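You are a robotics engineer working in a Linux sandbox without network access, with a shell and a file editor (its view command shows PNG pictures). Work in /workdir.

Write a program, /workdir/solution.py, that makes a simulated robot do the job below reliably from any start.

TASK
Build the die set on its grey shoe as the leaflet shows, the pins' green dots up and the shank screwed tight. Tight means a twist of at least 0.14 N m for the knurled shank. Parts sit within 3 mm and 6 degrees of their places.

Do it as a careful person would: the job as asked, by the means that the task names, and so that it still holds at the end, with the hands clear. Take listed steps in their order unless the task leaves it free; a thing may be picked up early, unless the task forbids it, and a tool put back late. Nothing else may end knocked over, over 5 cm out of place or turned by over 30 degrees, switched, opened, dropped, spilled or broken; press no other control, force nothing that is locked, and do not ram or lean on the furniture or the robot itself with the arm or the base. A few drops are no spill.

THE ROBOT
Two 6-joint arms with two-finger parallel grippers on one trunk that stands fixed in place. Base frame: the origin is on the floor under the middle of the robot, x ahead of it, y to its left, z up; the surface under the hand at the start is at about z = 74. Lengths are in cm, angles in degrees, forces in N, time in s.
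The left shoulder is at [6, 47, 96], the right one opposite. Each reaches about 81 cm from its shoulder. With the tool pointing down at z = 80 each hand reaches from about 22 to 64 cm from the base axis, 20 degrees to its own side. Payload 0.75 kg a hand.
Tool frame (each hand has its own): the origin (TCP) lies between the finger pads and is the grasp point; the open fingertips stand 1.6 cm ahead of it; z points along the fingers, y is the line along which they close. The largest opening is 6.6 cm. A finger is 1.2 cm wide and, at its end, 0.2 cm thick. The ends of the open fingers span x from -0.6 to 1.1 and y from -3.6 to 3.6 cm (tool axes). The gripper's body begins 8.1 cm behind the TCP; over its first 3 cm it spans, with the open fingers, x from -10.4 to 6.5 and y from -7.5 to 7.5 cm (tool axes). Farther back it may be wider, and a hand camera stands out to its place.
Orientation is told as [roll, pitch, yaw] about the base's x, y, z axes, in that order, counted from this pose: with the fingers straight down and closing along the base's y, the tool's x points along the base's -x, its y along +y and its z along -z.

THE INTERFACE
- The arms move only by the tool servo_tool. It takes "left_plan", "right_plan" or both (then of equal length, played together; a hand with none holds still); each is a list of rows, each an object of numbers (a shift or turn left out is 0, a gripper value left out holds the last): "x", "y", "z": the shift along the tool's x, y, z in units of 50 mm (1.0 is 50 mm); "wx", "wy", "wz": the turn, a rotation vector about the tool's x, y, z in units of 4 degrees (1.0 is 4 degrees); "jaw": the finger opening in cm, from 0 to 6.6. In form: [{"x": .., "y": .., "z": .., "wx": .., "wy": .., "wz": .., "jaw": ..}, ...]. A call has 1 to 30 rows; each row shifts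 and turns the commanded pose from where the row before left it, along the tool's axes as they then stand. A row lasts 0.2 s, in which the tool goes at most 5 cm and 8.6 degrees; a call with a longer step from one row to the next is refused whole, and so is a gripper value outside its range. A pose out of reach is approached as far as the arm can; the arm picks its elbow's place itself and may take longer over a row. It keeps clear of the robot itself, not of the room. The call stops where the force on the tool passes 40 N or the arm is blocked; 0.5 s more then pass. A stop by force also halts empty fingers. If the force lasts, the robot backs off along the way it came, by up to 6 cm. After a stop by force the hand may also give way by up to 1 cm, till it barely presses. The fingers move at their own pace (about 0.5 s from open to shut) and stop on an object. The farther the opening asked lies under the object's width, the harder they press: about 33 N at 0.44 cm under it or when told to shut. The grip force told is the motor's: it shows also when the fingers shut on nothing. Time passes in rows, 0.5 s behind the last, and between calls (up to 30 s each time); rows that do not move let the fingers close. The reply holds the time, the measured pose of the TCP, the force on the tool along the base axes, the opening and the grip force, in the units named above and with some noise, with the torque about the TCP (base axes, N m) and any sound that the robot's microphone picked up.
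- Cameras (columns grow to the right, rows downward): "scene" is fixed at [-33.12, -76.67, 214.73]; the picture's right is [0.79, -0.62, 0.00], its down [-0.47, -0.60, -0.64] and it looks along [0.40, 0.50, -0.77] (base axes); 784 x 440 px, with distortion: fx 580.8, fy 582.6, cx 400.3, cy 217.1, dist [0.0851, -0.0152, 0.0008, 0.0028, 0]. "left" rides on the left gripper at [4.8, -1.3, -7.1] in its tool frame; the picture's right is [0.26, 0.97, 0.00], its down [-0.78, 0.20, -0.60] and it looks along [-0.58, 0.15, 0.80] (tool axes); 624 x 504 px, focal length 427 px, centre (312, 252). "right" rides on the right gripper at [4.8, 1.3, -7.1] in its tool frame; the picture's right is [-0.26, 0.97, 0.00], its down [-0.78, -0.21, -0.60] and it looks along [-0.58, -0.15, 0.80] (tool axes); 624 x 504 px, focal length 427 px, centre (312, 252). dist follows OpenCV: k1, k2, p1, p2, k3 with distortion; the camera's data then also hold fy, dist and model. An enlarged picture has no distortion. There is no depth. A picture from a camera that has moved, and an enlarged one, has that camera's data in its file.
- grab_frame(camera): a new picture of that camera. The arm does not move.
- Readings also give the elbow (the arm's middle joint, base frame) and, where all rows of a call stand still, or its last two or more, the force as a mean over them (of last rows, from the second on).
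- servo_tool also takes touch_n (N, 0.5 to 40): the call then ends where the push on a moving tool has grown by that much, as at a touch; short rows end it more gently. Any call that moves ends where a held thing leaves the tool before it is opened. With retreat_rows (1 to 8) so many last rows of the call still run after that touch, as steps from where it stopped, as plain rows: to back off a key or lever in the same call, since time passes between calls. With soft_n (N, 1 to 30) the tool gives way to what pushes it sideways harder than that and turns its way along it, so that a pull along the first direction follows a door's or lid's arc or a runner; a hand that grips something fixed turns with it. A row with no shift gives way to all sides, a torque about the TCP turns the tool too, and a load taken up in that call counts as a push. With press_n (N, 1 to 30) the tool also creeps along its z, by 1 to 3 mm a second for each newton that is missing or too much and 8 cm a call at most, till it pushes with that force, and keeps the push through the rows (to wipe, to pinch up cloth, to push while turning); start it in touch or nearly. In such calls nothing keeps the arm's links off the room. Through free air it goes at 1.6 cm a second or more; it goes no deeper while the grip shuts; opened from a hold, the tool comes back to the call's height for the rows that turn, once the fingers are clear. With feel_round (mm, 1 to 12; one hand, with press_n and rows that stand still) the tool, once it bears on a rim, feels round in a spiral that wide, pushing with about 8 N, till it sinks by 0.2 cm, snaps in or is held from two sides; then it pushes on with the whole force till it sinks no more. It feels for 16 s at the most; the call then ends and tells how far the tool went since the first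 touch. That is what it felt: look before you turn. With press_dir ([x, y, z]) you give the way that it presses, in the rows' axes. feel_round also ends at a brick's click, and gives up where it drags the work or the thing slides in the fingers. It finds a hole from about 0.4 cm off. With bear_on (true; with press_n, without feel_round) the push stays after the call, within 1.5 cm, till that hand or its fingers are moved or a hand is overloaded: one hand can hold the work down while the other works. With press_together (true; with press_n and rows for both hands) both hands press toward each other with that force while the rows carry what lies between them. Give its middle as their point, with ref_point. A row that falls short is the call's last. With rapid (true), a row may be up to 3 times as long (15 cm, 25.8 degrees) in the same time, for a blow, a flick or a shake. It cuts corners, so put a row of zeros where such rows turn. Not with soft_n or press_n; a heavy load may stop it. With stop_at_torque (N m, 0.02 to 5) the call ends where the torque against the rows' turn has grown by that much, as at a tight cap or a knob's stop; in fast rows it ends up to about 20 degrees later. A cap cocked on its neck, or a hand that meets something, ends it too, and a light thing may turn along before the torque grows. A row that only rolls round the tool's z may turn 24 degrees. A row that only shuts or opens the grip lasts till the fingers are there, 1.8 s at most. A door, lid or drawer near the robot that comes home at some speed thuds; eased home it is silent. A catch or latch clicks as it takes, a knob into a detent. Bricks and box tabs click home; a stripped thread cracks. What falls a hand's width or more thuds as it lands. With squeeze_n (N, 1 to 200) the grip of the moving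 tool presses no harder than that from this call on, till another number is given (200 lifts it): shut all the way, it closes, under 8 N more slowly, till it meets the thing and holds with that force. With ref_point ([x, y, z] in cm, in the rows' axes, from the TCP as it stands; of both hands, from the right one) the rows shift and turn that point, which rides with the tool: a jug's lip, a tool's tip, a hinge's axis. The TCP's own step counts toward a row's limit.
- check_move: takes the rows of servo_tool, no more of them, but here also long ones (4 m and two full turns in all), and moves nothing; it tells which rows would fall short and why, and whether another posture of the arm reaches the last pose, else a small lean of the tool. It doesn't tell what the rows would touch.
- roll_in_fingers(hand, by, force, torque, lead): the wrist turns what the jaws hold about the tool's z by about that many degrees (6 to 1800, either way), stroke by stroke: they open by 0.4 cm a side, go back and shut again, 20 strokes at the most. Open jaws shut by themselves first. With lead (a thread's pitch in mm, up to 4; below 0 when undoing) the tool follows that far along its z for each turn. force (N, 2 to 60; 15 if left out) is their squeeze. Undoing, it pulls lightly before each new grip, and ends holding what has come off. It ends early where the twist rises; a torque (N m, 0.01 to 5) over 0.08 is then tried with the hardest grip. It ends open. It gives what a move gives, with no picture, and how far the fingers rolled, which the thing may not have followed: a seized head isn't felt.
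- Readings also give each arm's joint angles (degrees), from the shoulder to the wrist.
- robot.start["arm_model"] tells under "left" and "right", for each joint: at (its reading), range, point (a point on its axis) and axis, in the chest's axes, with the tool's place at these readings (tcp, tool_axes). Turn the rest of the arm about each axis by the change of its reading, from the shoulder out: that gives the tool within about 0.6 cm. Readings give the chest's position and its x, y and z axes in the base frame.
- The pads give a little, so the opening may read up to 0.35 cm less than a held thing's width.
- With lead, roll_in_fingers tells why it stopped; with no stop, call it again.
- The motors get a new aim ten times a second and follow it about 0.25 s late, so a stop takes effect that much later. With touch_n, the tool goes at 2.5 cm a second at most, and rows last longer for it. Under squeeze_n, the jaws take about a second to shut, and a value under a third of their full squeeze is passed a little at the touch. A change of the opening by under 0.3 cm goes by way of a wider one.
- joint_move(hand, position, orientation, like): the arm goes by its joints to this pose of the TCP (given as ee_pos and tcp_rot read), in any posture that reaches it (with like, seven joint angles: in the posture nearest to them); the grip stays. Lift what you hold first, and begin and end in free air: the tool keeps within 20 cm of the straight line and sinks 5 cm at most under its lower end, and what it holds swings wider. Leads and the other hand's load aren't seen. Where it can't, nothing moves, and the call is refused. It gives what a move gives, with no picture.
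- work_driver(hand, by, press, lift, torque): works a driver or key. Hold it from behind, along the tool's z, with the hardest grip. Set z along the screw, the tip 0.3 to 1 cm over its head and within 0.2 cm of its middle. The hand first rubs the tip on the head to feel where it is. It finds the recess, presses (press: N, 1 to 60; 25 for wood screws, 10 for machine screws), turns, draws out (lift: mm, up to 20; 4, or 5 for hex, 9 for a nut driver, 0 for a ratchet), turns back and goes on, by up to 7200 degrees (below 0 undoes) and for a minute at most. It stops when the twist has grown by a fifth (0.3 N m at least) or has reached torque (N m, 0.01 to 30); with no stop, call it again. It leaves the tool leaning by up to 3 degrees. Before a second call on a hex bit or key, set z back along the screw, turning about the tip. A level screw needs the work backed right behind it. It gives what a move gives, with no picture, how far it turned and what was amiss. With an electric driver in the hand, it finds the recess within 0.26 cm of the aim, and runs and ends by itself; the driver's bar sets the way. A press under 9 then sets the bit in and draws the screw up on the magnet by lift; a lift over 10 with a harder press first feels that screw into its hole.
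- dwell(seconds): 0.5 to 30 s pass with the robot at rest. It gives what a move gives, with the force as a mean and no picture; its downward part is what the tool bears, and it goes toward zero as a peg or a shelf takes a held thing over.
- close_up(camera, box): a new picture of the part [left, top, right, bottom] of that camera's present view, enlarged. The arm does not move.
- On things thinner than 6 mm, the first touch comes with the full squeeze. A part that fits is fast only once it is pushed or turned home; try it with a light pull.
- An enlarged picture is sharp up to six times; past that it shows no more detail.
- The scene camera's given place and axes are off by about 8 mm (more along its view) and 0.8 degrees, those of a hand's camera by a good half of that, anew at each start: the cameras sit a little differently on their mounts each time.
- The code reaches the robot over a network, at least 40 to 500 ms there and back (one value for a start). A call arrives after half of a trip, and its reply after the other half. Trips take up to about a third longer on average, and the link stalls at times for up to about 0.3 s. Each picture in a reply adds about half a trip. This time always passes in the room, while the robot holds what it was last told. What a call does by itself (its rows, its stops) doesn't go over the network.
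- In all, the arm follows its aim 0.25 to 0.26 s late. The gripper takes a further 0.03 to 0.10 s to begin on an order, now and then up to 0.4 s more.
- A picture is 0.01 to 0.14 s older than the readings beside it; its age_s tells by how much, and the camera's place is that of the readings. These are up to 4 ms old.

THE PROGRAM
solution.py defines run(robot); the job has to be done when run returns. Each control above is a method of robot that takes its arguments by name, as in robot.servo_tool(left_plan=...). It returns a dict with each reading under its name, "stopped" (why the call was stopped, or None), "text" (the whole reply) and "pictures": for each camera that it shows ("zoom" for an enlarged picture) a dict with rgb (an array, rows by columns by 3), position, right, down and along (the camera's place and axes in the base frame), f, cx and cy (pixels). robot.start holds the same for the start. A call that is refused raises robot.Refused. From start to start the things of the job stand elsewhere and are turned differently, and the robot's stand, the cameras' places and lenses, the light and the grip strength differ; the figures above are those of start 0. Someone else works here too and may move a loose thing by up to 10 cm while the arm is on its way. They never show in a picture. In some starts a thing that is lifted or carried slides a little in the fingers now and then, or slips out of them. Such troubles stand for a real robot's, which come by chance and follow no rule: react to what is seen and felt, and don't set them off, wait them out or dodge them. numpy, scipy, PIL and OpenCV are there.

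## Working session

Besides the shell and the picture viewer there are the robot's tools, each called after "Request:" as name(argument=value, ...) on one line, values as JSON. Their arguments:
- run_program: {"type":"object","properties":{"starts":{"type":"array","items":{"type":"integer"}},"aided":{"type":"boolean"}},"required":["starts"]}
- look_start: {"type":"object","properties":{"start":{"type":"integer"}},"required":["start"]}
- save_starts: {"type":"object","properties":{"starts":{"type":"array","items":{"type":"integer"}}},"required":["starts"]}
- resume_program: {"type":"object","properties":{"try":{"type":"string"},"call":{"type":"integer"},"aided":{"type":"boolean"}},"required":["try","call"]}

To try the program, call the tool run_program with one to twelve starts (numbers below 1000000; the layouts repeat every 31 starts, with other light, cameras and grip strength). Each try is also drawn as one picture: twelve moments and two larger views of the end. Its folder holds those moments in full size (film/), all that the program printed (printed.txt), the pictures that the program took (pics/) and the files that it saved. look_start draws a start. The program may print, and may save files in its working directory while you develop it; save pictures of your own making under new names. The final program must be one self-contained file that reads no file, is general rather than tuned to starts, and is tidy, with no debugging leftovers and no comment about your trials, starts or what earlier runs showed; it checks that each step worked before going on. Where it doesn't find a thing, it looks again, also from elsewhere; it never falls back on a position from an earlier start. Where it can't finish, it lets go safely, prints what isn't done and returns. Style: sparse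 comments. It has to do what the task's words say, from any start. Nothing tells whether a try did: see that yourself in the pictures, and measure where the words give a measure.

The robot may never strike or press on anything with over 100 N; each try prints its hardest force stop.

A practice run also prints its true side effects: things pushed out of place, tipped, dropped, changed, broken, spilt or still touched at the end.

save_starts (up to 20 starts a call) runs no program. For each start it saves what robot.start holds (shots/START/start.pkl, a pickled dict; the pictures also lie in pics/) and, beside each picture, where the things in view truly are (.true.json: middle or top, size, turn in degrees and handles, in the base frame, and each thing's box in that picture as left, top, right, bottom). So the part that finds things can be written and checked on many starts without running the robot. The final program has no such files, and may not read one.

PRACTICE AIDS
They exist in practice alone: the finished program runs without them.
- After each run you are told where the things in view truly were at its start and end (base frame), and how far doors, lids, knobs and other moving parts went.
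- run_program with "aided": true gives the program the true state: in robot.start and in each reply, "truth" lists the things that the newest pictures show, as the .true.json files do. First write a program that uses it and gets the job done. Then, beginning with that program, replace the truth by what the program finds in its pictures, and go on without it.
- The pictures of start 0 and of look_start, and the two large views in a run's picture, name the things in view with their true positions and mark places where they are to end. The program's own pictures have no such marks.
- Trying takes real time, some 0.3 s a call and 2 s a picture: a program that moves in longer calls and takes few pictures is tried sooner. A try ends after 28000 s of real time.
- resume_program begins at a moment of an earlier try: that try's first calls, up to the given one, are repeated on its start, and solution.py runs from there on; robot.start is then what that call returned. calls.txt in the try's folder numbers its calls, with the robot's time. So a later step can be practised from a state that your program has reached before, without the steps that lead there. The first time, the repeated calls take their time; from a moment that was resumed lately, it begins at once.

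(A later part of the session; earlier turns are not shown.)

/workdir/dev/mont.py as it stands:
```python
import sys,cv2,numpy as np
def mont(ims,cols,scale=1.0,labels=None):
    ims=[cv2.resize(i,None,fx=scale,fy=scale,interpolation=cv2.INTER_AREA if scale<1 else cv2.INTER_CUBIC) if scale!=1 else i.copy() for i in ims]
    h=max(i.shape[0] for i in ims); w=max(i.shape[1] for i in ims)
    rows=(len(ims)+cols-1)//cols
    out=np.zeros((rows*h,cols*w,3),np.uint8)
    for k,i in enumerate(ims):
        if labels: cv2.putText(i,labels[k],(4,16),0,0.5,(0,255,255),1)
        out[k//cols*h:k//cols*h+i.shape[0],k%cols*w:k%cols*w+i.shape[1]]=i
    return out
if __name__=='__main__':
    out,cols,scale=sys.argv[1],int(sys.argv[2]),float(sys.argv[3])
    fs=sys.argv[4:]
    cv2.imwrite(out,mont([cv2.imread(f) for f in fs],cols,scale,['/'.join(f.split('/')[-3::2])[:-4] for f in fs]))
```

View /workdir/v/a.png

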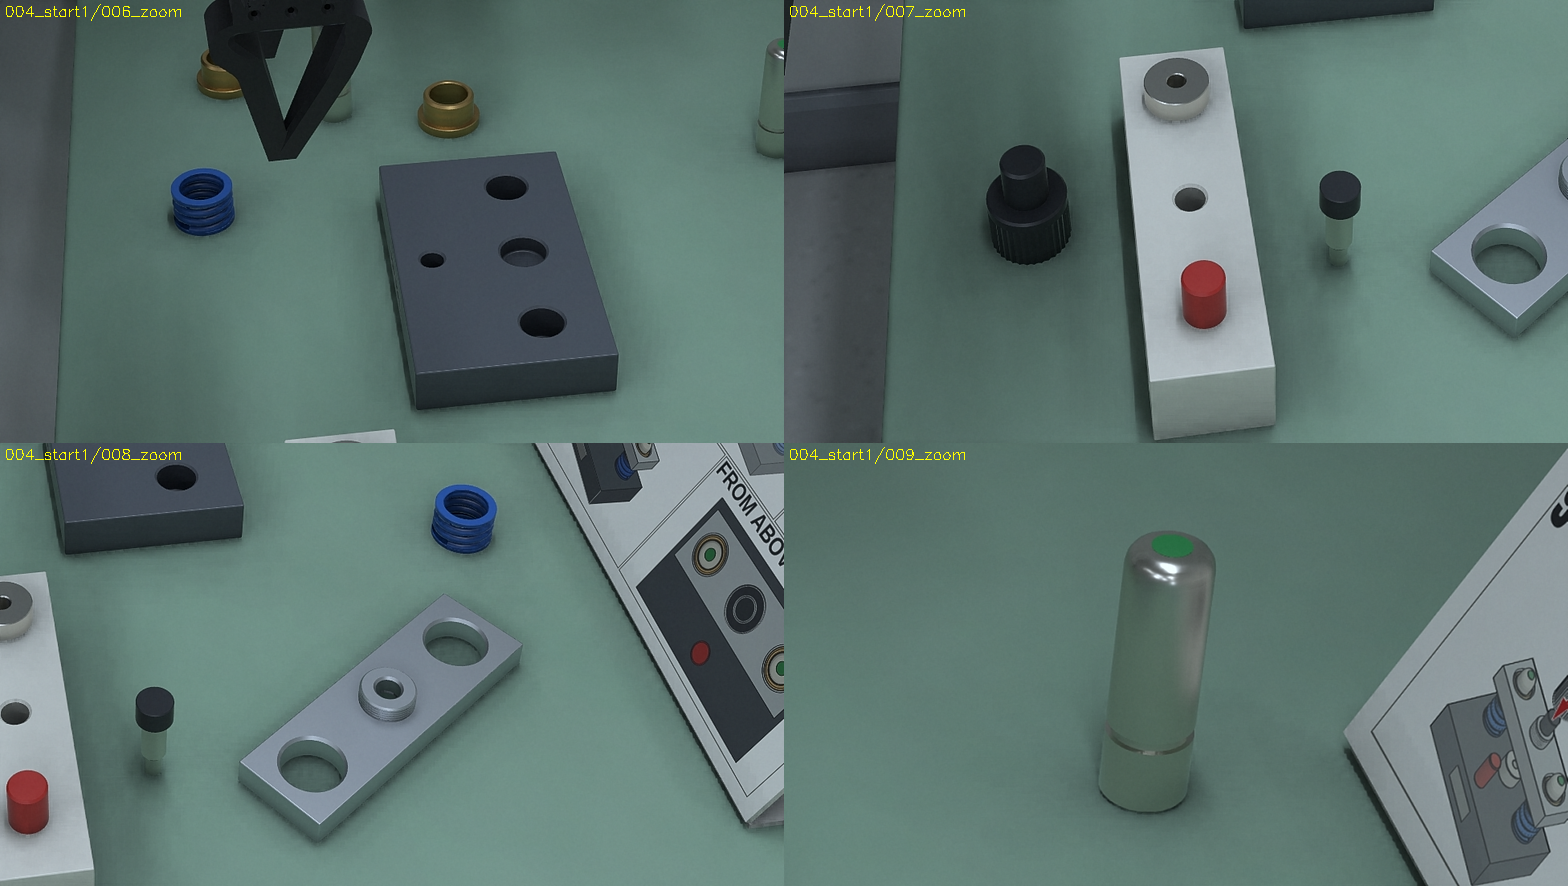

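```bash
cd /workdir; python3 -c "
import json
for s in (2,10,12,36,21):
  print(s,[x for x in json.load(open(f'shots/{s}/pics/000_scene.true.json'))['things'] if x['name']=='leaflet'])"
cat > solution.py <<'E'
import time
def run(robot):
    for t in robot.start['truth']: print(t)
    import numpy as np
    p=robot.start['pictures']['scene']
    def pr(X):
        d=np.array(X)-p['position']; return p['cx']+p['f']*d@p['right']/(d@p['along']),p['cy']+p['f']*d@p['down']/(d@p['along'])
    c=[t for t in robot.start['truth'] if t['name']=='leaflet'][0]['centre']
    u,v=pr(c)
    robot.close_up(camera='scene',box=[int(u-130),max(0,int(v-75)),int(u+130),int(v+75)])
    for dv in (-36,36):
      for du in (-55,55):
        robot.close_up(camera='scene',box=[int(u+du-66),max(0,int(v+dv-37)),int(u+du+66),int(v+dv+37)])
E
```

```text
2 [{'name': 'leaflet', 'centre': [72.8, 3.5, 87.3], 'size': [42.0, 19.3, 26.5], 'yaw': -92.0, 'tilt': 0, 'foot_top_z': [74.0, 100.5], 'box': [134, -10, 408, 186]}]
10 [{'name': 'leaflet', 'centre': [69.6, 25.2, 87.3], 'size': [42.0, 19.3, 26.5], 'yaw': -86.0, 'tilt': 0, 'foot_top_z': [74.0, 100.5], 'box': [228, -7, 461, 148]}]
12 []
36 [{'name': 'leaflet', 'centre': [72.0, 5.4, 87.3], 'size': [42.0, 19.3, 26.5], 'yaw': -90.0, 'tilt': 0, 'foot_top_z': [74.0, 100.5], 'box': [173, 14, 363, 189]}]
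21 [{'name': 'leaflet', 'centre': [70.5, 7.1, 87.3], 'size': [42.0, 19.3, 26.5], 'yaw': -91.0, 'tilt': 0, 'foot_top_z': [74.0, 100.5], 'box': [409, 45, 625, 259]}]
```

Request:
run_program(starts=[10], aided=true)

```text
start 10: the program ran to its end; ended at 3 s after 5 calls; force stops 0; side effects: none; picture: runs/005_start10/film.png
truly, at the start (base frame, cm): passed pin middle [53.9, 12.8, 77.6], turned -14.0 degrees; die spring middle [30.0, 26.0, 75.1], turned 179.0 degrees; guide bush middle [29.4, 6.6, 75.0], turned -107.0 degrees; passed pin middle [37.5, 50.3, 77.6], turned -171.0 degrees; die spring middle [34.0, 37.7, 75.1], turned -70.0 degrees; guide bush middle [40.1, 28.9, 75.0], turned -174.0 degrees; die button middle [26.7, -0.8, 78.1], turned -91.0 degrees; stop post middle [26.5, -12.8, 78.6], turned -91.0 degrees; top plate middle [55.0, -7.5, 75.1], turned 110.0 degrees; round punch middle [42.8, -15.8, 76.4], turned -22.0 degrees; knurled shank middle [42.7, -3.9, 76.4], turned -119.0 degrees; punch holder middle [26.6, -6.8, 76.0], turned -91.0 degrees; die shoe middle [40.1, 15.5, 75.2], turned -90.0 degrees; leaflet middle [69.6, 25.2, 87.3], turned -86.0 degrees
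truly, at the end (base frame, cm): passed pin middle [53.9, 12.8, 77.6], turned -14.0 degrees; die spring middle [30.0, 26.0, 75.1], turned 179.0 degrees; guide bush middle [29.4, 6.6, 75.0], turned -107.0 degrees; passed pin middle [37.5, 50.3, 77.6], turned -171.0 degrees; die spring middle [34.0, 37.7, 75.1], turned -70.0 degrees; guide bush middle [40.1, 28.9, 75.0], turned -174.0 degrees; die button middle [26.7, -0.8, 78.1], turned -91.0 degrees; stop post middle [26.5, -12.8, 78.6], turned -91.0 degrees; top plate middle [55.0, -7.5, 75.1], turned 110.0 degrees; round punch middle [42.8, -15.8, 76.4], turned -22.0 degrees; knurled shank middle [42.7, -3.9, 76.4], turned -119.0 degrees; punch holder middle [26.6, -6.8, 76.0], turned -91.0 degrees; die shoe middle [40.1, 15.5, 75.2], turned -90.0 degrees; leaflet middle [69.6, 25.2, 87.3], turned -86.0 degrees
{'name': 'passed pin', 'centre': [53.9, 12.8, 77.6], 'size': [2.2, 2.2, 7.2], 'yaw': -14.0, 'tilt': 0, 'foot_top_z': [74.0, 81.2]}
{'name': 'die spring', 'centre': [30.0, 26.0, 75.1], 'size': [3.4, 3.4, 2.2], 'yaw': 179.0, 'tilt': 0, 'foot_top_z': [74.0, 76.2]}
{'name': 'guide bush', 'centre': [29.4, 6.6, 75.0], 'size': [3.7, 3.7, 2.0], 'yaw': -107.0, 'tilt': 0, 'foot_top_z': [74.0, 76.0]}
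{'name': 'passed pin', 'centre': [37.5, 50.3, 77.6], 'size': [2.2, 2.2, 7.2], 'yaw': -171.0, 'tilt': 0, 'foot_top_z': [74.0, 81.2]}
{'name': 'die spring', 'centre': [34.0, 37.7, 75.1], 'size': [3.4, 3.4, 2.2], 'yaw': -70.0, 'tilt': 0, 'foot_top_z': [74.0, 76.2]}
{'name': 'guide bush', 'centre': [40.1, 28.9, 75.0], 'size': [3.7, 3.7, 2.0], 'yaw': -174.0, 'tilt': 0, 'foot_top_z': [74.0, 76.0]}
{'name': 'die button', 'centre': [26.7, -0.8, 78.1], 'size': [3.0, 3.0, 2.0], 'yaw': -91.0, 'tilt': 0, 'foot_top_z': [77.1, 79.1]}
{'name': 'stop post', 'centre': [26.5, -12.8, 78.6], 'size': [1.8, 1.8, 3.3], 'yaw': -91.0, 'tilt': 0, 'foot_top_z': [76.9, 80.2]}
{'name': 'top plate', 'centre': [55.0, -7.5, 75.1], 'size': [16.0, 5.0, 2.3], 'yaw': 110.0, 'tilt': 0, 'foot_top_z': [74.0, 76.3]}
{'name': 'round punch', 'centre': [42.8, -15.8, 76.4], 'size': [1.8, 1.8, 4.9], 'yaw': -22.0, 'tilt': 0, 'foot_top_z': [74.0, 78.9]}
{'name': 'knurled shank', 'centre': [42.7, -3.9, 76.4], 'size': [3.6, 3.6, 4.9], 'yaw': -119.0, 'tilt': 0, 'foot_top_z': [74.0, 78.9]}
{'name': 'punch holder', 'centre': [26.6, -6.8, 76.0], 'size': [18.0, 5.0, 4.0], 'yaw': -91.0, 'tilt': 0, 'foot_top_z': [74.0, 78.0]}
{'name': 'die shoe', 'centre': [40.1, 15.5, 75.2], 'size': [17.0, 10.0, 2.5], 'yaw': -90.0, 'tilt': 0, 'foot_top_z': [74.0, 76.5]}
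{'name': 'leaflet', 'centre': [69.6, 25.2, 87.3], 'size': [42.0, 19.3, 26.5], 'yaw': -86.0, 'tilt': 0, 'foot_top_z': [74.0, 100.5]}
```

```bash
cd /workdir; python3 dev/mont.py v/a.png 2 1 runs/005_start10/pics/00[2345]_zoom.png
```

```text
(no output)
```

View /workdir/v/a.png

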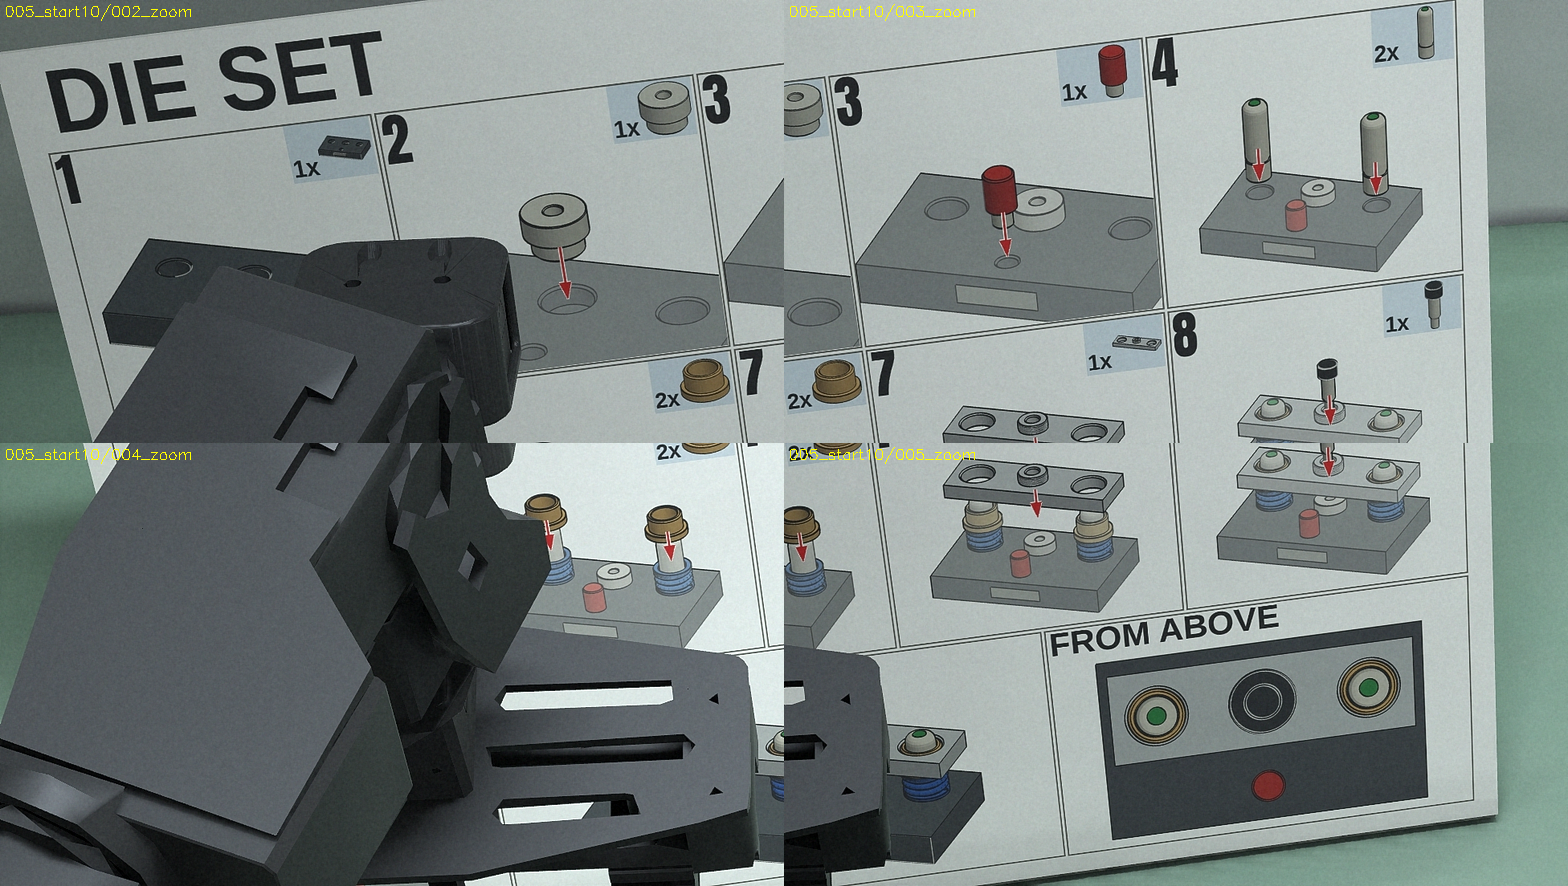

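```bash
cd /workdir; python3 dev/mont.py v/a.png 4 0.5 $(for s in 2 3 4 5 6 7 8 9 11 12 13 14 16 20 21 23 27 29 30 36; do echo shots/$s/pics/000_scene.png; done); python3 dev/mont.py v/b.png 5 0.5 $(for s in 2 3 4 5 6 7 8 9 11 12; do echo shots/$s/pics/000_left.png; done) $(for s in 13 14 16 20 21; do echo shots/$s/pics/000_right.png; done); pip list 2>/dev/null | head -40; which gcc g++ clang
```

```text
which: no gcc in (/usr/local/sbin:/usr/local/bin:/usr/sbin:/usr/bin:/sbin:/bin)
which: no g++ in (/usr/local/sbin:/usr/local/bin:/usr/sbin:/usr/bin:/sbin:/bin)
which: no clang in (/usr/local/sbin:/usr/local/bin:/usr/sbin:/usr/bin:/sbin:/bin)
```

View /workdir/v/a.png

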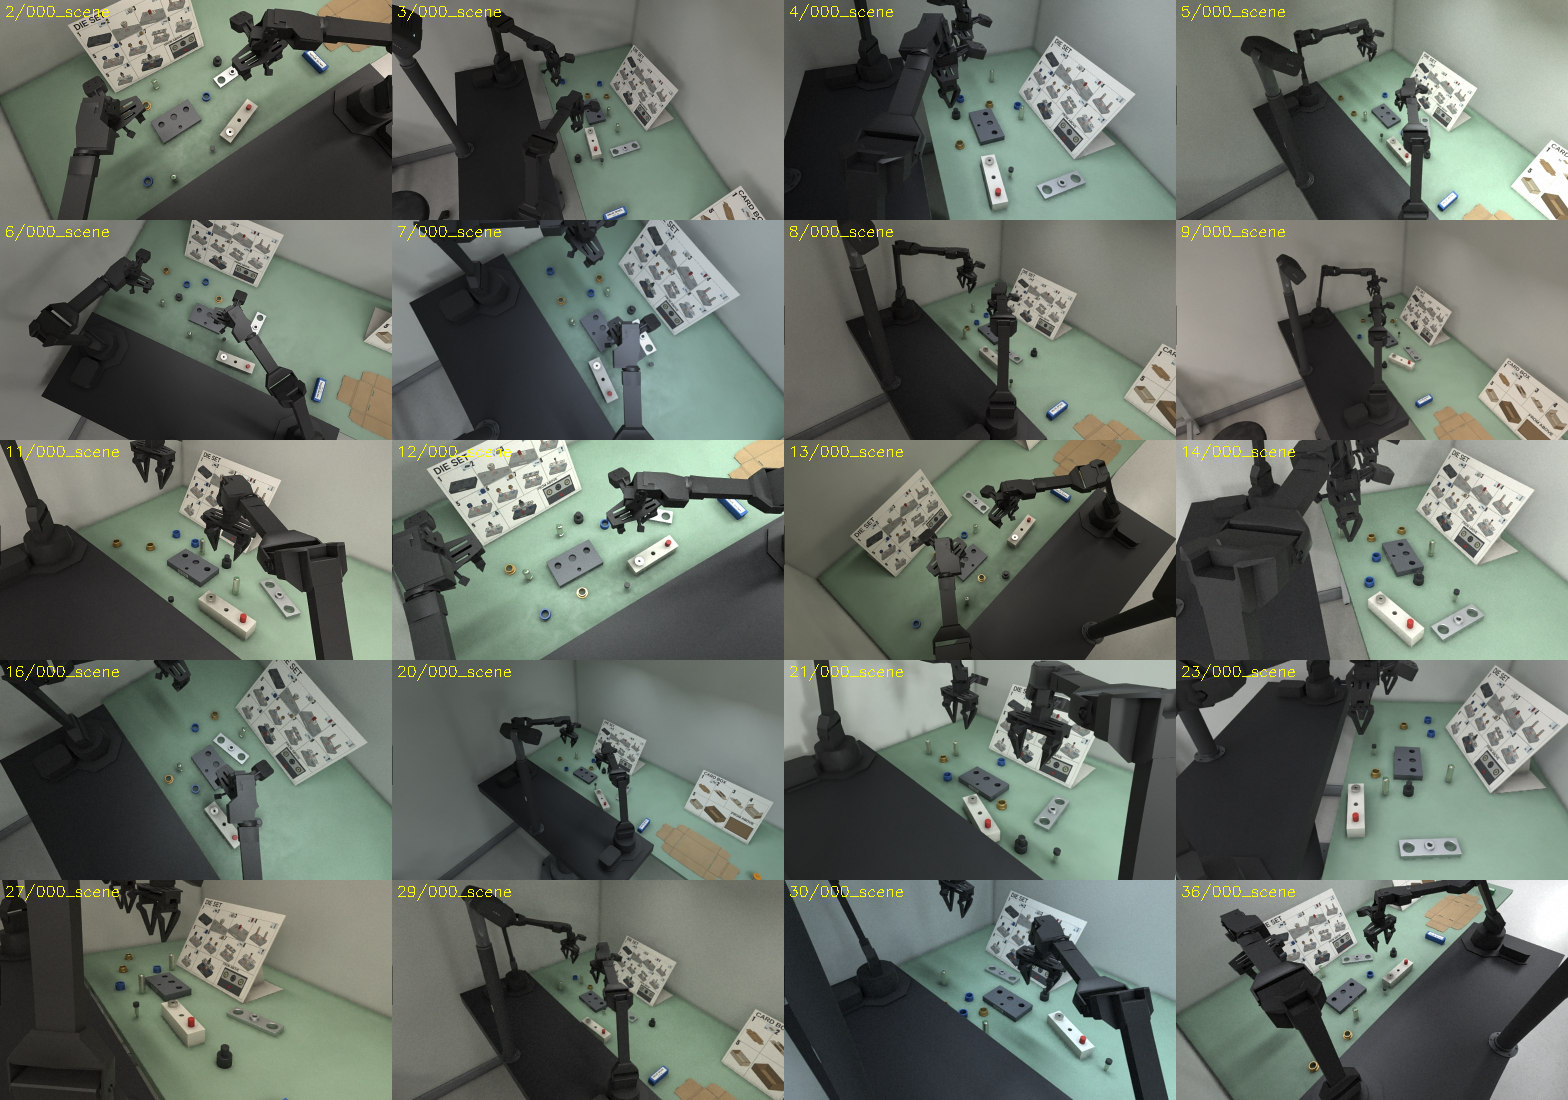

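View /workdir/v/b.png

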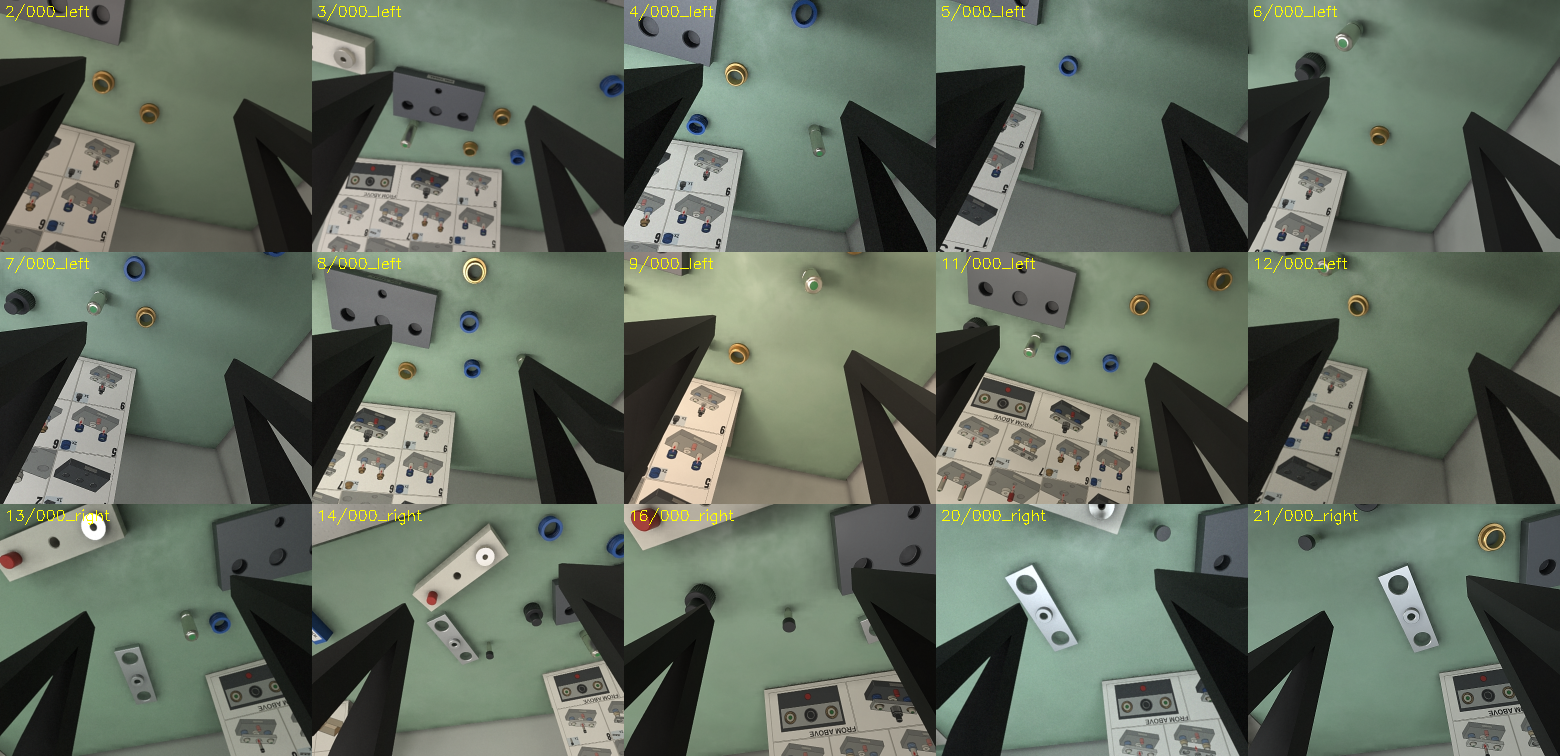

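```bash
cd /workdir; cat > dev/k0.py <<'E'
import numpy as np, pickle, time, os
from scipy.spatial.transform import Rotation as Rot
DOWN=np.diag([-1.,1,-1])
def rv(v): return Rot.from_rotvec(v).as_matrix()
def lg(R): return Rot.from_matrix(R).as_rotvec()
def rpy(a): return Rot.from_euler('xyz',a,degrees=True).as_matrix()@DOWN
def ori(yaw,tilt=0): return rv([0,0,np.radians(yaw)])@rv([0,-np.radians(tilt),0])@DOWN
LOG=[]
class A:
    def __init__(s,robot,h):
        s.robot=robot; s.h=h; s.r=robot.start; s.p,s.R=s.pose(); s.R=DOWN.copy()
    def pose(s): return np.array(s.r[s.h+'_ee_pos']),rpy(s.r[s.h+'_tcp_rot'])
    def rows(s,p,R,step=4,turn=8,jaw=None):
        p=np.array(p,float); w=lg(s.R.T@R); n=int(max(1,np.ceil(np.linalg.norm(p-s.p)/step),np.ceil(np.degrees(np.linalg.norm(w))/turn)))
        d=(p-s.p)/n; out=[]
        for i in range(n):
            t=s.R.T@d/5; a=np.degrees(w)/n/4
            out.append(dict(zip(('x','y','z','wx','wy','wz'),map(float,[*t,*a]))))
            if jaw is not None: out[-1]['jaw']=jaw
            s.R=s.R@rv(w/n)
        s.p=p
        return out
    def go(s,p,R=None,still=0,step=4,turn=8,jaw=None,tag='',**kw):
        rows=s.rows(p,s.R if R is None else R,step,turn,jaw)+[{'x':0.}]*still
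        for i in range(0,len(rows),30):
            s.r=s.robot.servo_tool(**{s.h+'_plan':rows[i:i+30]},**kw)
            if s.r['stopped']: print('STOP',s.r['stopped'])
        LOG.append(dict(h=s.h,p=s.p.copy(),R=s.R.copy(),r=s.r,tag=tag))
        return s.r
    def show(s,t=''):
        p,R=s.pose(); print(t,s.r['clock'],np.round(s.p,2),np.round(p-s.p,2),np.round(np.degrees(lg(R@s.R.T)),1),s.r[s.h+'_wrist_force'],s.r[s.h+'_joint angles'])
    def pic(s,tag='',cam=None,box=None):
        r=s.robot.grab_frame(camera=cam or s.h) if box is None else s.robot.close_up(camera=cam or s.h,box=box)
        LOG.append(dict(h=s.h,p=s.p.copy(),R=s.R.copy(),r=s.r,pic=list(r['pictures'].values())[0],cam=cam or s.h,tag=tag,truth=r.get('truth'),keys=list(r)))
        return r
def save(robot): pickle.dump(dict(start=robot.start,log=LOG),open('log.pkl','wb'))
E
cat dev/k0.py > solution.py; cat >> solution.py <<'E'
def run(robot):
    print(os.getcwd(), os.path.exists('/workdir/dev'), os.cpu_count())
    t=time.time()
    L=A(robot,'left'); L.show()
    for i in range(3): L.go(L.p); L.show('zero')
    print(robot.check_move(left_plan=[{'z':0.1}])['text'])
    print(robot.check_move(left_plan=[{'x':-10.}])['text'])
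    for d in ([0,0,3],[0,0,-3],[0,0,-3],[0,0,3],[3,0,0],[-3,0,0],[0,3,0],[0,-3,0]):
        L.go(L.p+d); L.show(d); L.go(L.p,still=3); L.show('   zero')
    for ax in range(3):
      for sg in (1,-1):
        for i in range(8):
            d=np.eye(3)[ax]*.15*sg
            L.go(L.p+d); L.show(d)
    L.r=robot.joint_move(hand='left',position=[40,20,100],orientation=[0,0,0]); L.p=np.array([40.,20,100]); L.show('jm'); print(L.r['text'])
    L.go(L.p); L.show('zero')
    print(robot.grab_frame(camera='left')['text'])
    print(time.time()-t)
    save(robot)
E
```

```text
(no output)
```

Request:
run_program(starts=[1], aided=true)

```text
start 1: the program ran to its end; ended at 72 s after 72 calls; force stops 0; side effects: none; picture: runs/006_start1/film.png
truly, at the start (base frame, cm): passed pin middle [38.3, 27.9, 77.6], turned 21.0 degrees; die spring middle [62.4, 0.7, 75.1], turned -138.0 degrees; guide bush middle [32.1, 32.0, 75.0], turned -114.0 degrees; passed pin middle [63.4, 20.8, 77.6], turned -78.0 degrees; die spring middle [30.3, 18.8, 75.1], turned -122.0 degrees; guide bush middle [45.0, 26.2, 75.0], turned -61.0 degrees; die button middle [36.1, -6.0, 78.1], turned -90.0 degrees; stop post middle [36.1, -18.0, 78.6], turned -90.0 degrees; top plate middle [54.4, -11.6, 75.1], turned -144.0 degrees; round punch middle [42.5, -13.1, 76.4], turned -72.0 degrees; knurled shank middle [28.9, -9.7, 76.4], turned 124.0 degrees; punch holder middle [36.1, -12.0, 76.0], turned -90.0 degrees; die shoe middle [45.1, 10.5, 75.2], turned -90.0 degrees
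truly, at the end (base frame, cm): passed pin middle [38.3, 27.9, 77.6], turned 21.0 degrees; die spring middle [62.4, 0.7, 75.1], turned -138.0 degrees; guide bush middle [32.1, 32.0, 75.0], turned -114.0 degrees; passed pin middle [63.4, 20.8, 77.6], turned -78.0 degrees; die spring middle [30.3, 18.8, 75.1], turned -122.0 degrees; guide bush middle [45.0, 26.2, 75.0], turned -61.0 degrees; die button middle [36.1, -6.0, 78.1], turned -90.0 degrees; stop post middle [36.1, -18.0, 78.6], turned -90.0 degrees; top plate middle [54.4, -11.6, 75.1], turned -144.0 degrees; round punch middle [42.5, -13.1, 76.4], turned -72.0 degrees; knurled shank middle [28.9, -9.7, 76.4], turned 124.0 degrees; punch holder middle [36.1, -12.0, 76.0], turned -90.0 degrees; die shoe middle [45.1, 10.5, 75.2], turned -90.0 degrees
.0, 80.3, 0.1, 84.6, 17.5]
[0.   0.   0.15] 59.7 [ 47.62  33.62 100.09] [-0.12  0.12 -0.58] [ 0.4  1.5 -0.1] [-1.4, 1.5, -4.2] [17.7, 16.7, 0.0, 80.0, 0.1, 84.9, 17.5]
[0.   0.   0.15] 60.6 [ 47.62  33.62 100.24] [-0.04  0.09 -0.52] [ 0.4  1.4 -0.2] [-2.6, 0.8, -2.9] [17.7, 16.7, 0.0, 79.6, 0.1, 85.1, 17.5]
[0.   0.   0.15] 61.5 [ 47.62  33.62 100.39] [-0.07  0.07 -0.56] [ 0.4  1.4 -0.1] [-2.4, 1.4, -3.4] [17.7, 16.7, 0.0, 79.5, 0.1, 85.3, 17.5]
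[-0.   -0.   -0.15] 62.4 [ 47.62  33.62 100.24] [-0.06  0.06 -0.39] [ 0.4  1.4 -0.1] [2.7, -0.9, 0.5] [17.7, 16.7, 0.0, 79.4, 0.1, 85.3, 17.5]
[-0.   -0.   -0.15] 63.3 [ 47.62  33.62 100.09] [-0.02  0.05 -0.24] [ 0.3  1.2 -0.2] [3.2, -1.3, 0.3] [17.7, 16.7, 0.0, 79.4, 0.1, 85.2, 17.5]
[-0.   -0.   -0.15] 64.2 [47.62 33.62 99.94] [ 0.04  0.04 -0.1 ] [ 0.3  1.1 -0.2] [2.7, 0.3, 0.9] [17.7, 16.7, 0.0, 79.4, 0.1, 85.1, 17.5]
[-0.   -0.   -0.15] 65.2 [47.62 33.62 99.79] [0.08 0.02 0.05] [ 0.2  1.  -0.2] [3.1, -0.5, 1.6] [17.7, 16.7, 0.0, 79.4, 0.1, 84.9, 17.5]
[-0.   -0.   -0.15] 66.1 [47.62 33.62 99.64] [0.08 0.02 0.04] [ 0.2  0.9 -0.2] [5.8, -2.8, 2.4] [17.7, 16.7, 0.0, 79.8, 0.1, 84.5, 17.5]
[-0.   -0.   -0.15] 67.1 [47.62 33.62 99.49] [ 0.05  0.02 -0.05] [ 0.2  1.  -0.2] [6.4, -1.0, 2.7] [17.7, 16.7, 0.0, 80.2, 0.1, 84.2, 17.5]
[-0.   -0.   -0.15] 68.0 [47.62 33.62 99.34] [0.1  0.01 0.08] [ 0.2  0.8 -0.2] [5.0, -0.9, 3.4] [17.7, 16.7, 0.0, 80.3, 0.1, 83.9, 17.5]
[-0.   -0.   -0.15] 69.0 [47.62 33.62 99.19] [0.06 0.01 0.13] [ 0.2  0.9 -0.2] [5.5, -1.5, 2.1] [17.7, 16.7, 0.0, 80.5, 0.1, 83.8, 17.5]
jm 70.3 [ 40.  20. 100.] [ 0.   -0.15 -1.38] [ 1.   1.4 -0.3] [8.0, -7.2, 1.1] [38.6, 16.9, 0.0, 81.4, 0.1, 83.4, 38.2]
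clock: 70.3
left_ee_pos: [40.0, 19.85, 98.62]
left_tcp_rot: [1.0, 1.4, -0.3]
left_wrist_force: [8.0, -7.2, 1.1]
left_torque: [-0.02, 0.02, 0.01]
left_gripper_width: 6.6
left_finger_force: 0.0
left_joint angles: [38.6, 16.9, 0.0, 81.4, 0.1, 83.4, 38.2]
left_elbow: [17.31, 38.0, 122.99]
right_ee_pos: [34.77, -5.82, 99.58]
right_tcp_rot: [-1.0, 0.7, 0.1]
right_wrist_force: [0.2, -0.9, -0.2]
right_torque: [0.02, -0.01, 0.0]
right_gripper_width: 6.6
right_finger_force: 0.0
right_joint angles: [55.0, 31.3, 0.0, 56.8, 0.0, 93.1, 54.9]
right_elbow: [17.79, -30.1, 118.61]
chest position: [0.03, 0.01, 95.98]
chest axes: [[1.0, 0.0, 0.0], [0.0, 1.0, 0.0], [0.0, 0.0, 1.0]]
zero 71.3 [ 40.  20. 100.] [-0.01 -0.12 -1.35] [ 1.   1.4 -0.2] [8.7, -7.9, 0.2] [38.6, 16.9, 0.0, 81.5, 0.1, 83.4, 38.3]
taken
24.920831203460693
```

```bash
cd /workdir; d=$(ls -d runs/* | tail -1); ls $d; cut -c1-400 $d/printed.txt | head -80
```

```text
calls.txt
film
film.png
log.pkl
pics
printed.txt
solution.py
/workdir/runs/006_start1 True 2
 0.0 [47.62 33.62 99.19] [0. 0. 0.] [ 0.3  0.8 -0.2] [-0.3, -0.4, -0.3] [17.8, 16.6, 0.0, 80.9, 0.0, 83.5, 17.6]
zero 1.4 [47.62 33.62 99.19] [-0.02  0.03  0.  ] [ 0.3  0.9 -0.2] [-1.0, 0.7, -0.5] [17.8, 16.6, 0.0, 80.9, 0.0, 83.5, 17.6]
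zero 2.3 [47.62 33.62 99.19] [-0.02  0.03  0.  ] [ 0.3  0.9 -0.2] [-1.7, 0.6, 0.0] [17.8, 16.6, 0.0, 80.9, 0.0, 83.5, 17.6]
zero 3.3 [47.62 33.62 99.19] [-0.02  0.03  0.  ] [ 0.3  0.9 -0.2] [-0.5, 0.3, -0.1] [17.8, 16.6, 0.0, 80.9, -0.1, 83.5, 17.6]
every row is in reach
left hand would fall short: row 1 (row 1: the arm is stretched; short by 37.7 cm and 0.0 degrees; no clear posture reaches the last pose from here)
[0, 0, 3] 4.7 [ 47.62  33.62 102.19] [-0.1   0.1  -0.48] [ 0.6  1.6 -0.2] [-2.1, 1.2, -3.1] [17.8, 16.5, 0.0, 76.2, -0.1, 89.1, 17.5]
   zero 6.3 [ 47.62  33.62 102.19] [-0.07  0.14 -0.41] [ 0.6  1.5 -0.2] [2.4, -1.1, -0.8] [17.7, 16.5, 0.0, 76.0, -0.1, 89.2, 17.4]
[0, 0, -3] 7.2 [47.62 33.62 99.19] [0.02 0.15 0.17] [ 0.3  0.8 -0.2] [5.0, -2.3, 1.9] [17.6, 16.5, 0.0, 80.6, -0.1, 83.8, 17.4]
   zero 8.8 [47.62 33.62 99.19] [0.01 0.18 0.11] [ 0.3  0.8 -0.2] [2.9, -0.3, 1.6] [17.6, 16.5, 0.0, 80.7, 0.0, 83.6, 17.4]
[0, 0, -3] 9.7 [47.62 33.62 96.19] [-0.1   0.21  0.71] [ 0.1  0.2 -0.2] [-0.7, 0.3, 3.4] [17.6, 16.6, 0.0, 85.3, 0.0, 78.4, 17.4]
   zero 11.3 [47.62 33.62 96.19] [-0.1   0.22  0.63] [ 0.1  0.2 -0.2] [0.8, -0.2, 2.8] [17.6, 16.6, 0.0, 85.4, 0.0, 78.3, 17.4]
[0, 0, 3] 12.2 [47.62 33.62 99.19] [-0.18  0.25 -0.49] [ 0.4  1.3 -0.2] [-2.7, 0.6, -3.2] [17.6, 16.6, 0.0, 81.8, 0.0, 83.0, 17.4]
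   zero 13.8 [47.62 33.62 99.19] [-0.14  0.23 -0.33] [ 0.4  1.2 -0.2] [-3.1, 0.1, -3.0] [17.6, 16.6, 0.0, 81.5, 0.0, 83.3, 17.4]
[3, 0, 0] 14.8 [50.62 33.62 99.19] [0.02 0.11 0.21] [ 0.2  0.6 -0.1] [-7.9, 2.4, -2.2] [16.6, 22.3, 0.0, 71.8, 0.0, 86.6, 16.4]
   zero 16.3 [50.62 33.62 99.19] [0.15 0.1  0.22] [ 0.2  0.6 -0.1] [-8.7, 3.1, -2.7] [16.5, 22.5, 0.0, 71.3, 0.0, 86.8, 16.4]
[-3, 0, 0] 17.3 [47.62 33.62 99.19] [ 0.4  -0.12 -0.52] [ 0.5  1.5 -0.3] [9.9, -2.3, 0.6] [17.8, 18.0, 0.0, 79.7, 0.0, 83.9, 17.5]
   zero 18.8 [47.62 33.62 99.19] [ 0.29 -0.08 -0.61] [ 0.5  1.6 -0.3] [11.3, -3.3, 1.4] [17.8, 18.0, 0.0, 80.0, 0.0, 83.7, 17.5]
[0, 3, 0] 19.7 [47.62 36.62 99.19] [ 0.14  0.07 -0.68] [0.4 1.6 0.1] [10.7, -2.0, 0.8] [13.9, 15.9, 0.0, 83.2, 0.0, 82.6, 14.0]
   zero 21.2 [47.62 36.62 99.19] [ 0.11  0.07 -0.69] [0.4 1.6 0.1] [11.1, -2.7, -0.5] [13.9, 15.9, 0.0, 83.2, 0.0, 82.5, 13.9]
[0, -3, 0] 22.1 [47.62 33.62 99.19] [-0.23  0.01  0.08] [ 0.2  0.6 -0.5] [-7.3, 1.6, -3.0] [17.9, 16.0, 0.0, 81.6, 0.0, 83.1, 17.4]
   zero 23.7 [47.62 33.62 99.19] [-0.19  0.    0.1 ] [ 0.2  0.6 -0.3] [-7.6, 2.5, -2.6] [17.9, 16.1, 0.0, 81.4, 0.0, 83.2, 17.5]
[0.15 0.   0.  ] 24.7 [47.77 33.62 99.19] [-0.23 -0.05  0.04] [ 0.2  0.6 -0.3] [-9.7, 3.0, -1.9] [17.9, 16.3, 0.0, 81.2, 0.0, 83.2, 17.5]
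[0.15 0.   0.  ] 25.7 [47.92 33.62 99.19] [-0.17 -0.02  0.11] [ 0.2  0.6 -0.2] [-10.4, 1.9, -3.1] [17.8, 16.6, 0.0, 80.6, 0.0, 83.4, 17.5]
[0.15 0.   0.  ] 26.7 [48.07 33.62 99.19] [-0.13 -0.07  0.07] [ 0.2  0.6 -0.2] [-9.2, 2.8, -2.3] [17.8, 17.0, 0.0, 80.0, 0.0, 83.6, 17.5]
[0.15 0.   0.  ] 27.6 [48.22 33.62 99.19] [-0.08 -0.04  0.16] [ 0.1  0.6 -0.2] [-8.8, 2.8, -2.4] [17.6, 17.4, 0.0, 79.4, 0.0, 83.8, 17.4]
[0.15 0.   0.  ] 28.6 [48.37 33.62 99.19] [-0.21 -0.04  0.13] [ 0.2  0.6 -0.2] [-8.7, 2.4, -2.3] [17.6, 17.4, 0.0, 79.4, 0.0, 83.8, 17.4]
[0.15 0.   0.  ] 29.5 [48.52 33.62 99.19] [-0.16 -0.08  0.13] [ 0.1  0.6 -0.2] [-9.0, 1.9, -1.8] [17.6, 17.8, 0.0, 78.8, 0.0, 84.0, 17.4]
[0.15 0.   0.  ] 30.4 [48.67 33.62 99.19] [-0.2  -0.08  0.05] [ 0.2  0.6 -0.2] [-8.6, 2.0, -3.1] [17.6, 18.1, 0.0, 78.5, 0.0, 84.0, 17.3]
[0.15 0.   0.  ] 31.4 [48.82 33.62 99.19] [-0.21 -0.08  0.1 ] [ 0.2  0.6 -0.2] [-8.2, 2.7, -2.8] [17.5, 18.3, 0.0, 78.1, 0.0, 84.2, 17.3]
[-0.15 -0.   -0.  ] 32.3 [48.67 33.62 99.19] [-0.05 -0.08  0.11] [ 0.1  0.6 -0.2] [-4.5, 2.1, -1.2] [17.5, 18.4, 0.0, 78.0, 0.0, 84.3, 17.3]
[-0.15 -0.   -0.  ] 33.3 [48.52 33.62 99.19] [ 0.07 -0.07  0.06] [ 0.2  0.7 -0.2] [3.6, -2.6, 2.1] [17.5, 18.4, 0.0, 78.1, 0.0, 84.3, 17.3]
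[-0.15 -0.   -0.  ] 34.2 [48.37 33.62 99.19] [ 0.05 -0.03 -0.22] [ 0.3  1.1 -0.2] [7.8, -2.9, 2.0] [17.5, 18.4, 0.0, 78.6, 0.1, 84.2, 17.3]
[-0.15 -0.   -0.  ] 35.1 [48.22 33.62 99.19] [ 0.09  0.   -0.33] [ 0.4  1.3 -0.2] [9.0, -2.8, 2.3] [17.5, 18.4, 0.0, 78.9, 0.1, 84.2, 17.3]
[-0.15 -0.   -0.  ] 36.1 [48.07 33.62 99.19] [ 0.14  0.04 -0.58] [ 0.5  1.6 -0.2] [10.6, -3.8, 1.0] [17.5, 18.4, 0.0, 79.4, 0.1, 84.0, 17.3]
[-0.15 -0.   -0.  ] 37.0 [47.92 33.62 99.19] [ 0.15  0.06 -0.64] [ 0.5  1.6 -0.2] [11.7, -3.0, 0.3] [17.5, 18.2, 0.0, 79.8, 0.1, 83.8, 17.3]
[-0.15 -0.   -0.  ] 38.0 [47.77 33.62 99.19] [ 0.16  0.05 -0.67] [ 0.5  1.6 -0.2] [12.0, -3.6, 1.4] [17.6, 17.9, 0.0, 80.2, 0.1, 83.6, 17.4]
[-0.15 -0.   -0.  ] 38.9 [47.62 33.62 99.19] [ 0.2   0.08 -0.57] [ 0.5  1.6 -0.2] [10.1, -3.9, 1.5] [17.6, 17.7, 0.0, 80.4, 0.1, 83.6, 17.4]
[0.   0.15 0.  ] 39.9 [47.62 33.77 99.19] [ 0.08 -0.01 -0.66] [ 0.5  1.6 -0.2] [11.9, -3.0, 0.7] [17.6, 17.4, 0.0, 80.9, 0.1, 83.4, 17.4]
[0.   0.15 0.  ] 40.8 [47.62 33.92 99.19] [ 0.03 -0.17 -0.62] [ 0.5  1.6 -0.2] [8.6, -3.4, 0.3] [17.6, 17.3, 0.0, 81.0, 0.1, 83.4, 17.4]
[0.   0.15 0.  ] 41.8 [47.62 34.07 99.19] [ 0.   -0.21 -0.62] [ 0.5  1.6 -0.2] [10.2, -3.3, 1.2] [17.5, 17.2, 0.0, 81.2, 0.1, 83.4, 17.3]
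[0.   0.15 0.  ] 42.7 [47.62 34.22 99.19] [ 0.02 -0.17 -0.68] [ 0.4  1.6 -0.2] [10.5, -3.7, 1.1] [17.2, 17.1, 0.0, 81.3, 0.1, 83.2, 17.0]
[0.   0.15 0.  ] 43.7 [47.62 34.37 99.19] [ 0.1  -0.08 -0.64] [ 0.4  1.6 -0.2] [9.4, -3.2, 0.2] [16.9, 17.1, 0.0, 81.4, 0.1, 83.2, 16.7]
[0.   0.15 0.  ] 44.6 [47.62 34.52 99.19] [ 0.15  0.   -0.63] [ 0.4  1.6 -0.1] [9.3, -2.1, 1.3] [16.6, 17.1, 0.0, 81.4, 0.1, 83.2, 16.4]
[0.   0.15 0.  ] 45.5 [47.62 34.67 99.19] [ 0.15 -0.15 -0.62] [ 0.4  1.6 -0.1] [8.9, -2.5, 0.4] [16.6, 17.0, 0.0, 81.4, 0.1, 83.2, 16.4]
[0.   0.15 0.  ] 46.5 [47.62 34.82 99.19] [ 0.13 -0.16 -0.62] [ 0.4  1.6 -0.1] [10.6, -3.7, 0.9] [16.5, 16.9, 0.0, 81.5, 0.1, 83.2, 16.3]
[-0.   -0.15 -0.  ] 47.4 [47.62 34.67 99.19] [ 0.13 -0.01 -0.61] [ 0.4  1.6 -0.1] [8.6, -2.9, 1.3] [16.5, 16.9, 0.0, 81.6, 0.1, 83.2, 16.3]
[-0.   -0.15 -0.  ] 48.3 [47.62 34.52 99.19] [ 0.12  0.13 -0.6 ] [ 0.4  1.6 -0.1] [6.0, -1.4, -1.0] [16.5, 16.9, 0.0, 81.6, 0.1, 83.2, 16.3]
[-0.   -0.15 -0.  ] 49.2 [47.62 34.37 99.19] [ 0.06  0.11 -0.57] [ 0.4  1.5 -0.2] [5.1, -0.9, -1.6] [16.7, 16.9, 0.0, 81.6, 0.1, 83.2, 16.5]
[-0.   -0.15 -0.  ] 50.2 [47.62 34.22 99.19] [ 0.03  0.16 -0.56] [ 0.4  1.5 -0.2] [1.1, 0.0, -1.4] [16.8, 16.8, 0.0, 81.6, 0.1, 83.2, 16.6]
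[-0.   -0.15 -0.  ] 51.1 [47.62 34.07 99.19] [ 0.03  0.29 -0.54] [ 0.4  1.5 -0.2] [1.2, -0.2, -1.8] [16.9, 16.8, 0.0, 81.5, 0.1, 83.2, 16.6]
[-0.   -0.15 -0.  ] 52.1 [47.62 33.92 99.19] [-0.01  0.29 -0.51] [ 0.4  1.5 -0.2] [-0.4, 0.2, -2.8] [17.1, 16.8, 0.0, 81.5, 0.1, 83.2, 16.8]
[-0.   -0.15 -0.  ] 53.0 [47.62 33.77 99.19] [-0.07  0.2  -0.5 ] [ 0.4  1.4 -0.2] [-1.1, 0.7, -2.8] [17.4, 16.8, 0.0, 81.5, 0.1, 83.2, 17.1]
[-0.   -0.15 -0.  ] 54.0 [47.62 33.62 99.19] [-0.15  0.23 -0.44] [ 0.4  1.5 -0.2] [-2.3, 1.0, -3.6] [17.6, 16.8, 0.0, 81.4, 0.1, 83.4, 17.3]
[0.   0.   0.15] 54.9 [47.62 33.62 99.34] [-0.04  0.17 -0.36] [ 0.3  1.3 -0.2] [-3.5, 1.7, -3.3] [17.6, 16.8, 0.0, 81.0, 0.1, 83.6, 17.4]
[0.   0.   0.15] 55.8 [47.62 33.62 99.49] [ 0.03  0.15 -0.29] [ 0.3  1.1 -0.2] [-4.7, 1.6, -3.0] [17.6, 16.8, 0.0, 80.6, 0.1, 83.9, 17.4]
[0.   0.   0.15] 56.8 [47.62 33.62 99.64] [ 0.    0.13 -0.39] [ 0.3  1.2 -0.2] [-4.0, 1.0, -4.2] [17.6, 16.8, 0.0, 80.5, 0.1, 84.0, 17.4]
[0.   0.   0.15] 57.8 [47.62 33.62 99.79] [-0.01  0.14 -0.44] [ 0.3  1.3 -0.2] [-3.5, 1.6, -3.6] [17.6, 16.8, 0.0, 80.3, 0.1, 84.3, 17.4]
[0.   0.   0.15] 58.8 [47.62 33.62 99.94] [-0.1   0.12 -0.55] [ 0.4  1.5 -0.2] [-0.4, 0.0, -3.8] [17.7, 16.8, 0.0, 80.3, 0.1, 84.6, 17.5]
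[0.   0.   0.15] 59.7 [ 47.62  33.62 100.09] [-0.12  0.12 -0.58] [ 0.4  1.5 -0.1] [-1.4, 1.5, -4.2] [17.7, 16.7, 0.0, 80.0, 0.1, 84.9, 17.5]
[0.   0.   0.15] 60.6 [ 47.62  33.62 100.24] [-0.04  0.09 -0.52] [ 0.4  1.4 -0.2] [-2.6, 0.8, -2.9] [17.7, 16.7, 0.0, 79.6, 0.1, 85.1, 17.5]
[0.   0.   0.15] 61.5 [ 47.62  33.62 100.39] [-0.07  0.07 -0.56] [ 0.4  1.4 -0.1] [-2.4, 1.4, -3.4] [17.7, 16.7, 0.0, 79.5, 0.1, 85.3, 17.5]
[-0.   -0.   -0.15] 62.4 [ 47.62  33.62 100.24] [-0.06  0.06 -0.39] [ 0.4  1.4 -0.1] [2.7, -0.9, 0.5] [17.7, 16.7, 0.0, 79.4, 0.1, 85.3, 17.5]
[-0.   -0.   -0.15] 63.3 [ 47.62  33.62 100.09] [-0.02  0.05 -0.24] [ 0.3  1.2 -0.2] [3.2, -1.3, 0.3] [17.7, 16.7, 0.0, 79.4, 0.1, 85.2, 17.5]
[-0.   -0.   -0.15] 64.2 [47.62 33.62 99.94] [ 0.04  0.04 -0.1 ] [ 0.3  1.1 -0.2] [2.7, 0.3, 0.9] [17.7, 16.7, 0.0, 79.4, 0.1, 85.1, 17.5]
[-0.   -0.   -0.15] 65.2 [47.62 33.62 99.79] [0.08 0.02 0.05] [ 0.2  1.  -0.2] [3.1, -0.5, 1.6] [17.7, 16.7, 0.0, 79.4, 0.1, 84.9, 17.5]
[-0.   -0.   -0.15] 66.1 [47.62 33.62 99.64] [0.08 0.02 0.04] [ 0.2  0.9 -0.2] [5.8, -2.8, 2.4] [17.7, 16.7, 0.0, 79.8, 0.1, 84.5, 17.5]
[-0.   -0.   -0.15] 67.1 [47.62 33.62 99.49] [ 0.05  0.02 -0.05] [ 0.2  1.  -0.2] [6.4, -1.0, 2.7] [17.7, 16.7, 0.0, 80.2, 0.1, 84.2, 17.5]
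[-0.   -0.   -0.15] 68.0 [47.62 33.62 99.34] [0.1  0.01 0.08] [ 0.2  0.8 -0.2] [5.0, -0.9, 3.4] [17.7, 16.7, 0.0, 80.3, 0.1, 83.9, 17.5]
[-0.   -0.   -0.15] 69.0 [47.62 33.62 99.19] [0.06 0.01 0.13] [ 0.2  0.9 -0.2] [5.5, -1.5, 2.1] [17.7, 16.7, 0.0, 80.5, 0.1, 83.8, 17.5]
jm 70.3 [ 40.  20. 100.] [ 0.   -0.15 -1.38] [ 1.   1.4 -0.3] [8.0, -7.2, 1.1] [38.6, 16.9, 0.0, 81.4, 0.1, 83.4, 38.2]
clock: 70.3
left_ee_pos: [40.0, 19.85, 98.62]
left_tcp_rot: [1.0, 1.4, -0.3]
left_wrist_force: [8.0, -7.2, 1.1]
left_torque: [-0.02, 0.02, 0.01]
left_gripper_width: 6.6
left_finger_force: 0.0
left_joint angles: [38.6, 16.9, 0.0, 81.4, 0.1, 83.4, 38.2]
```

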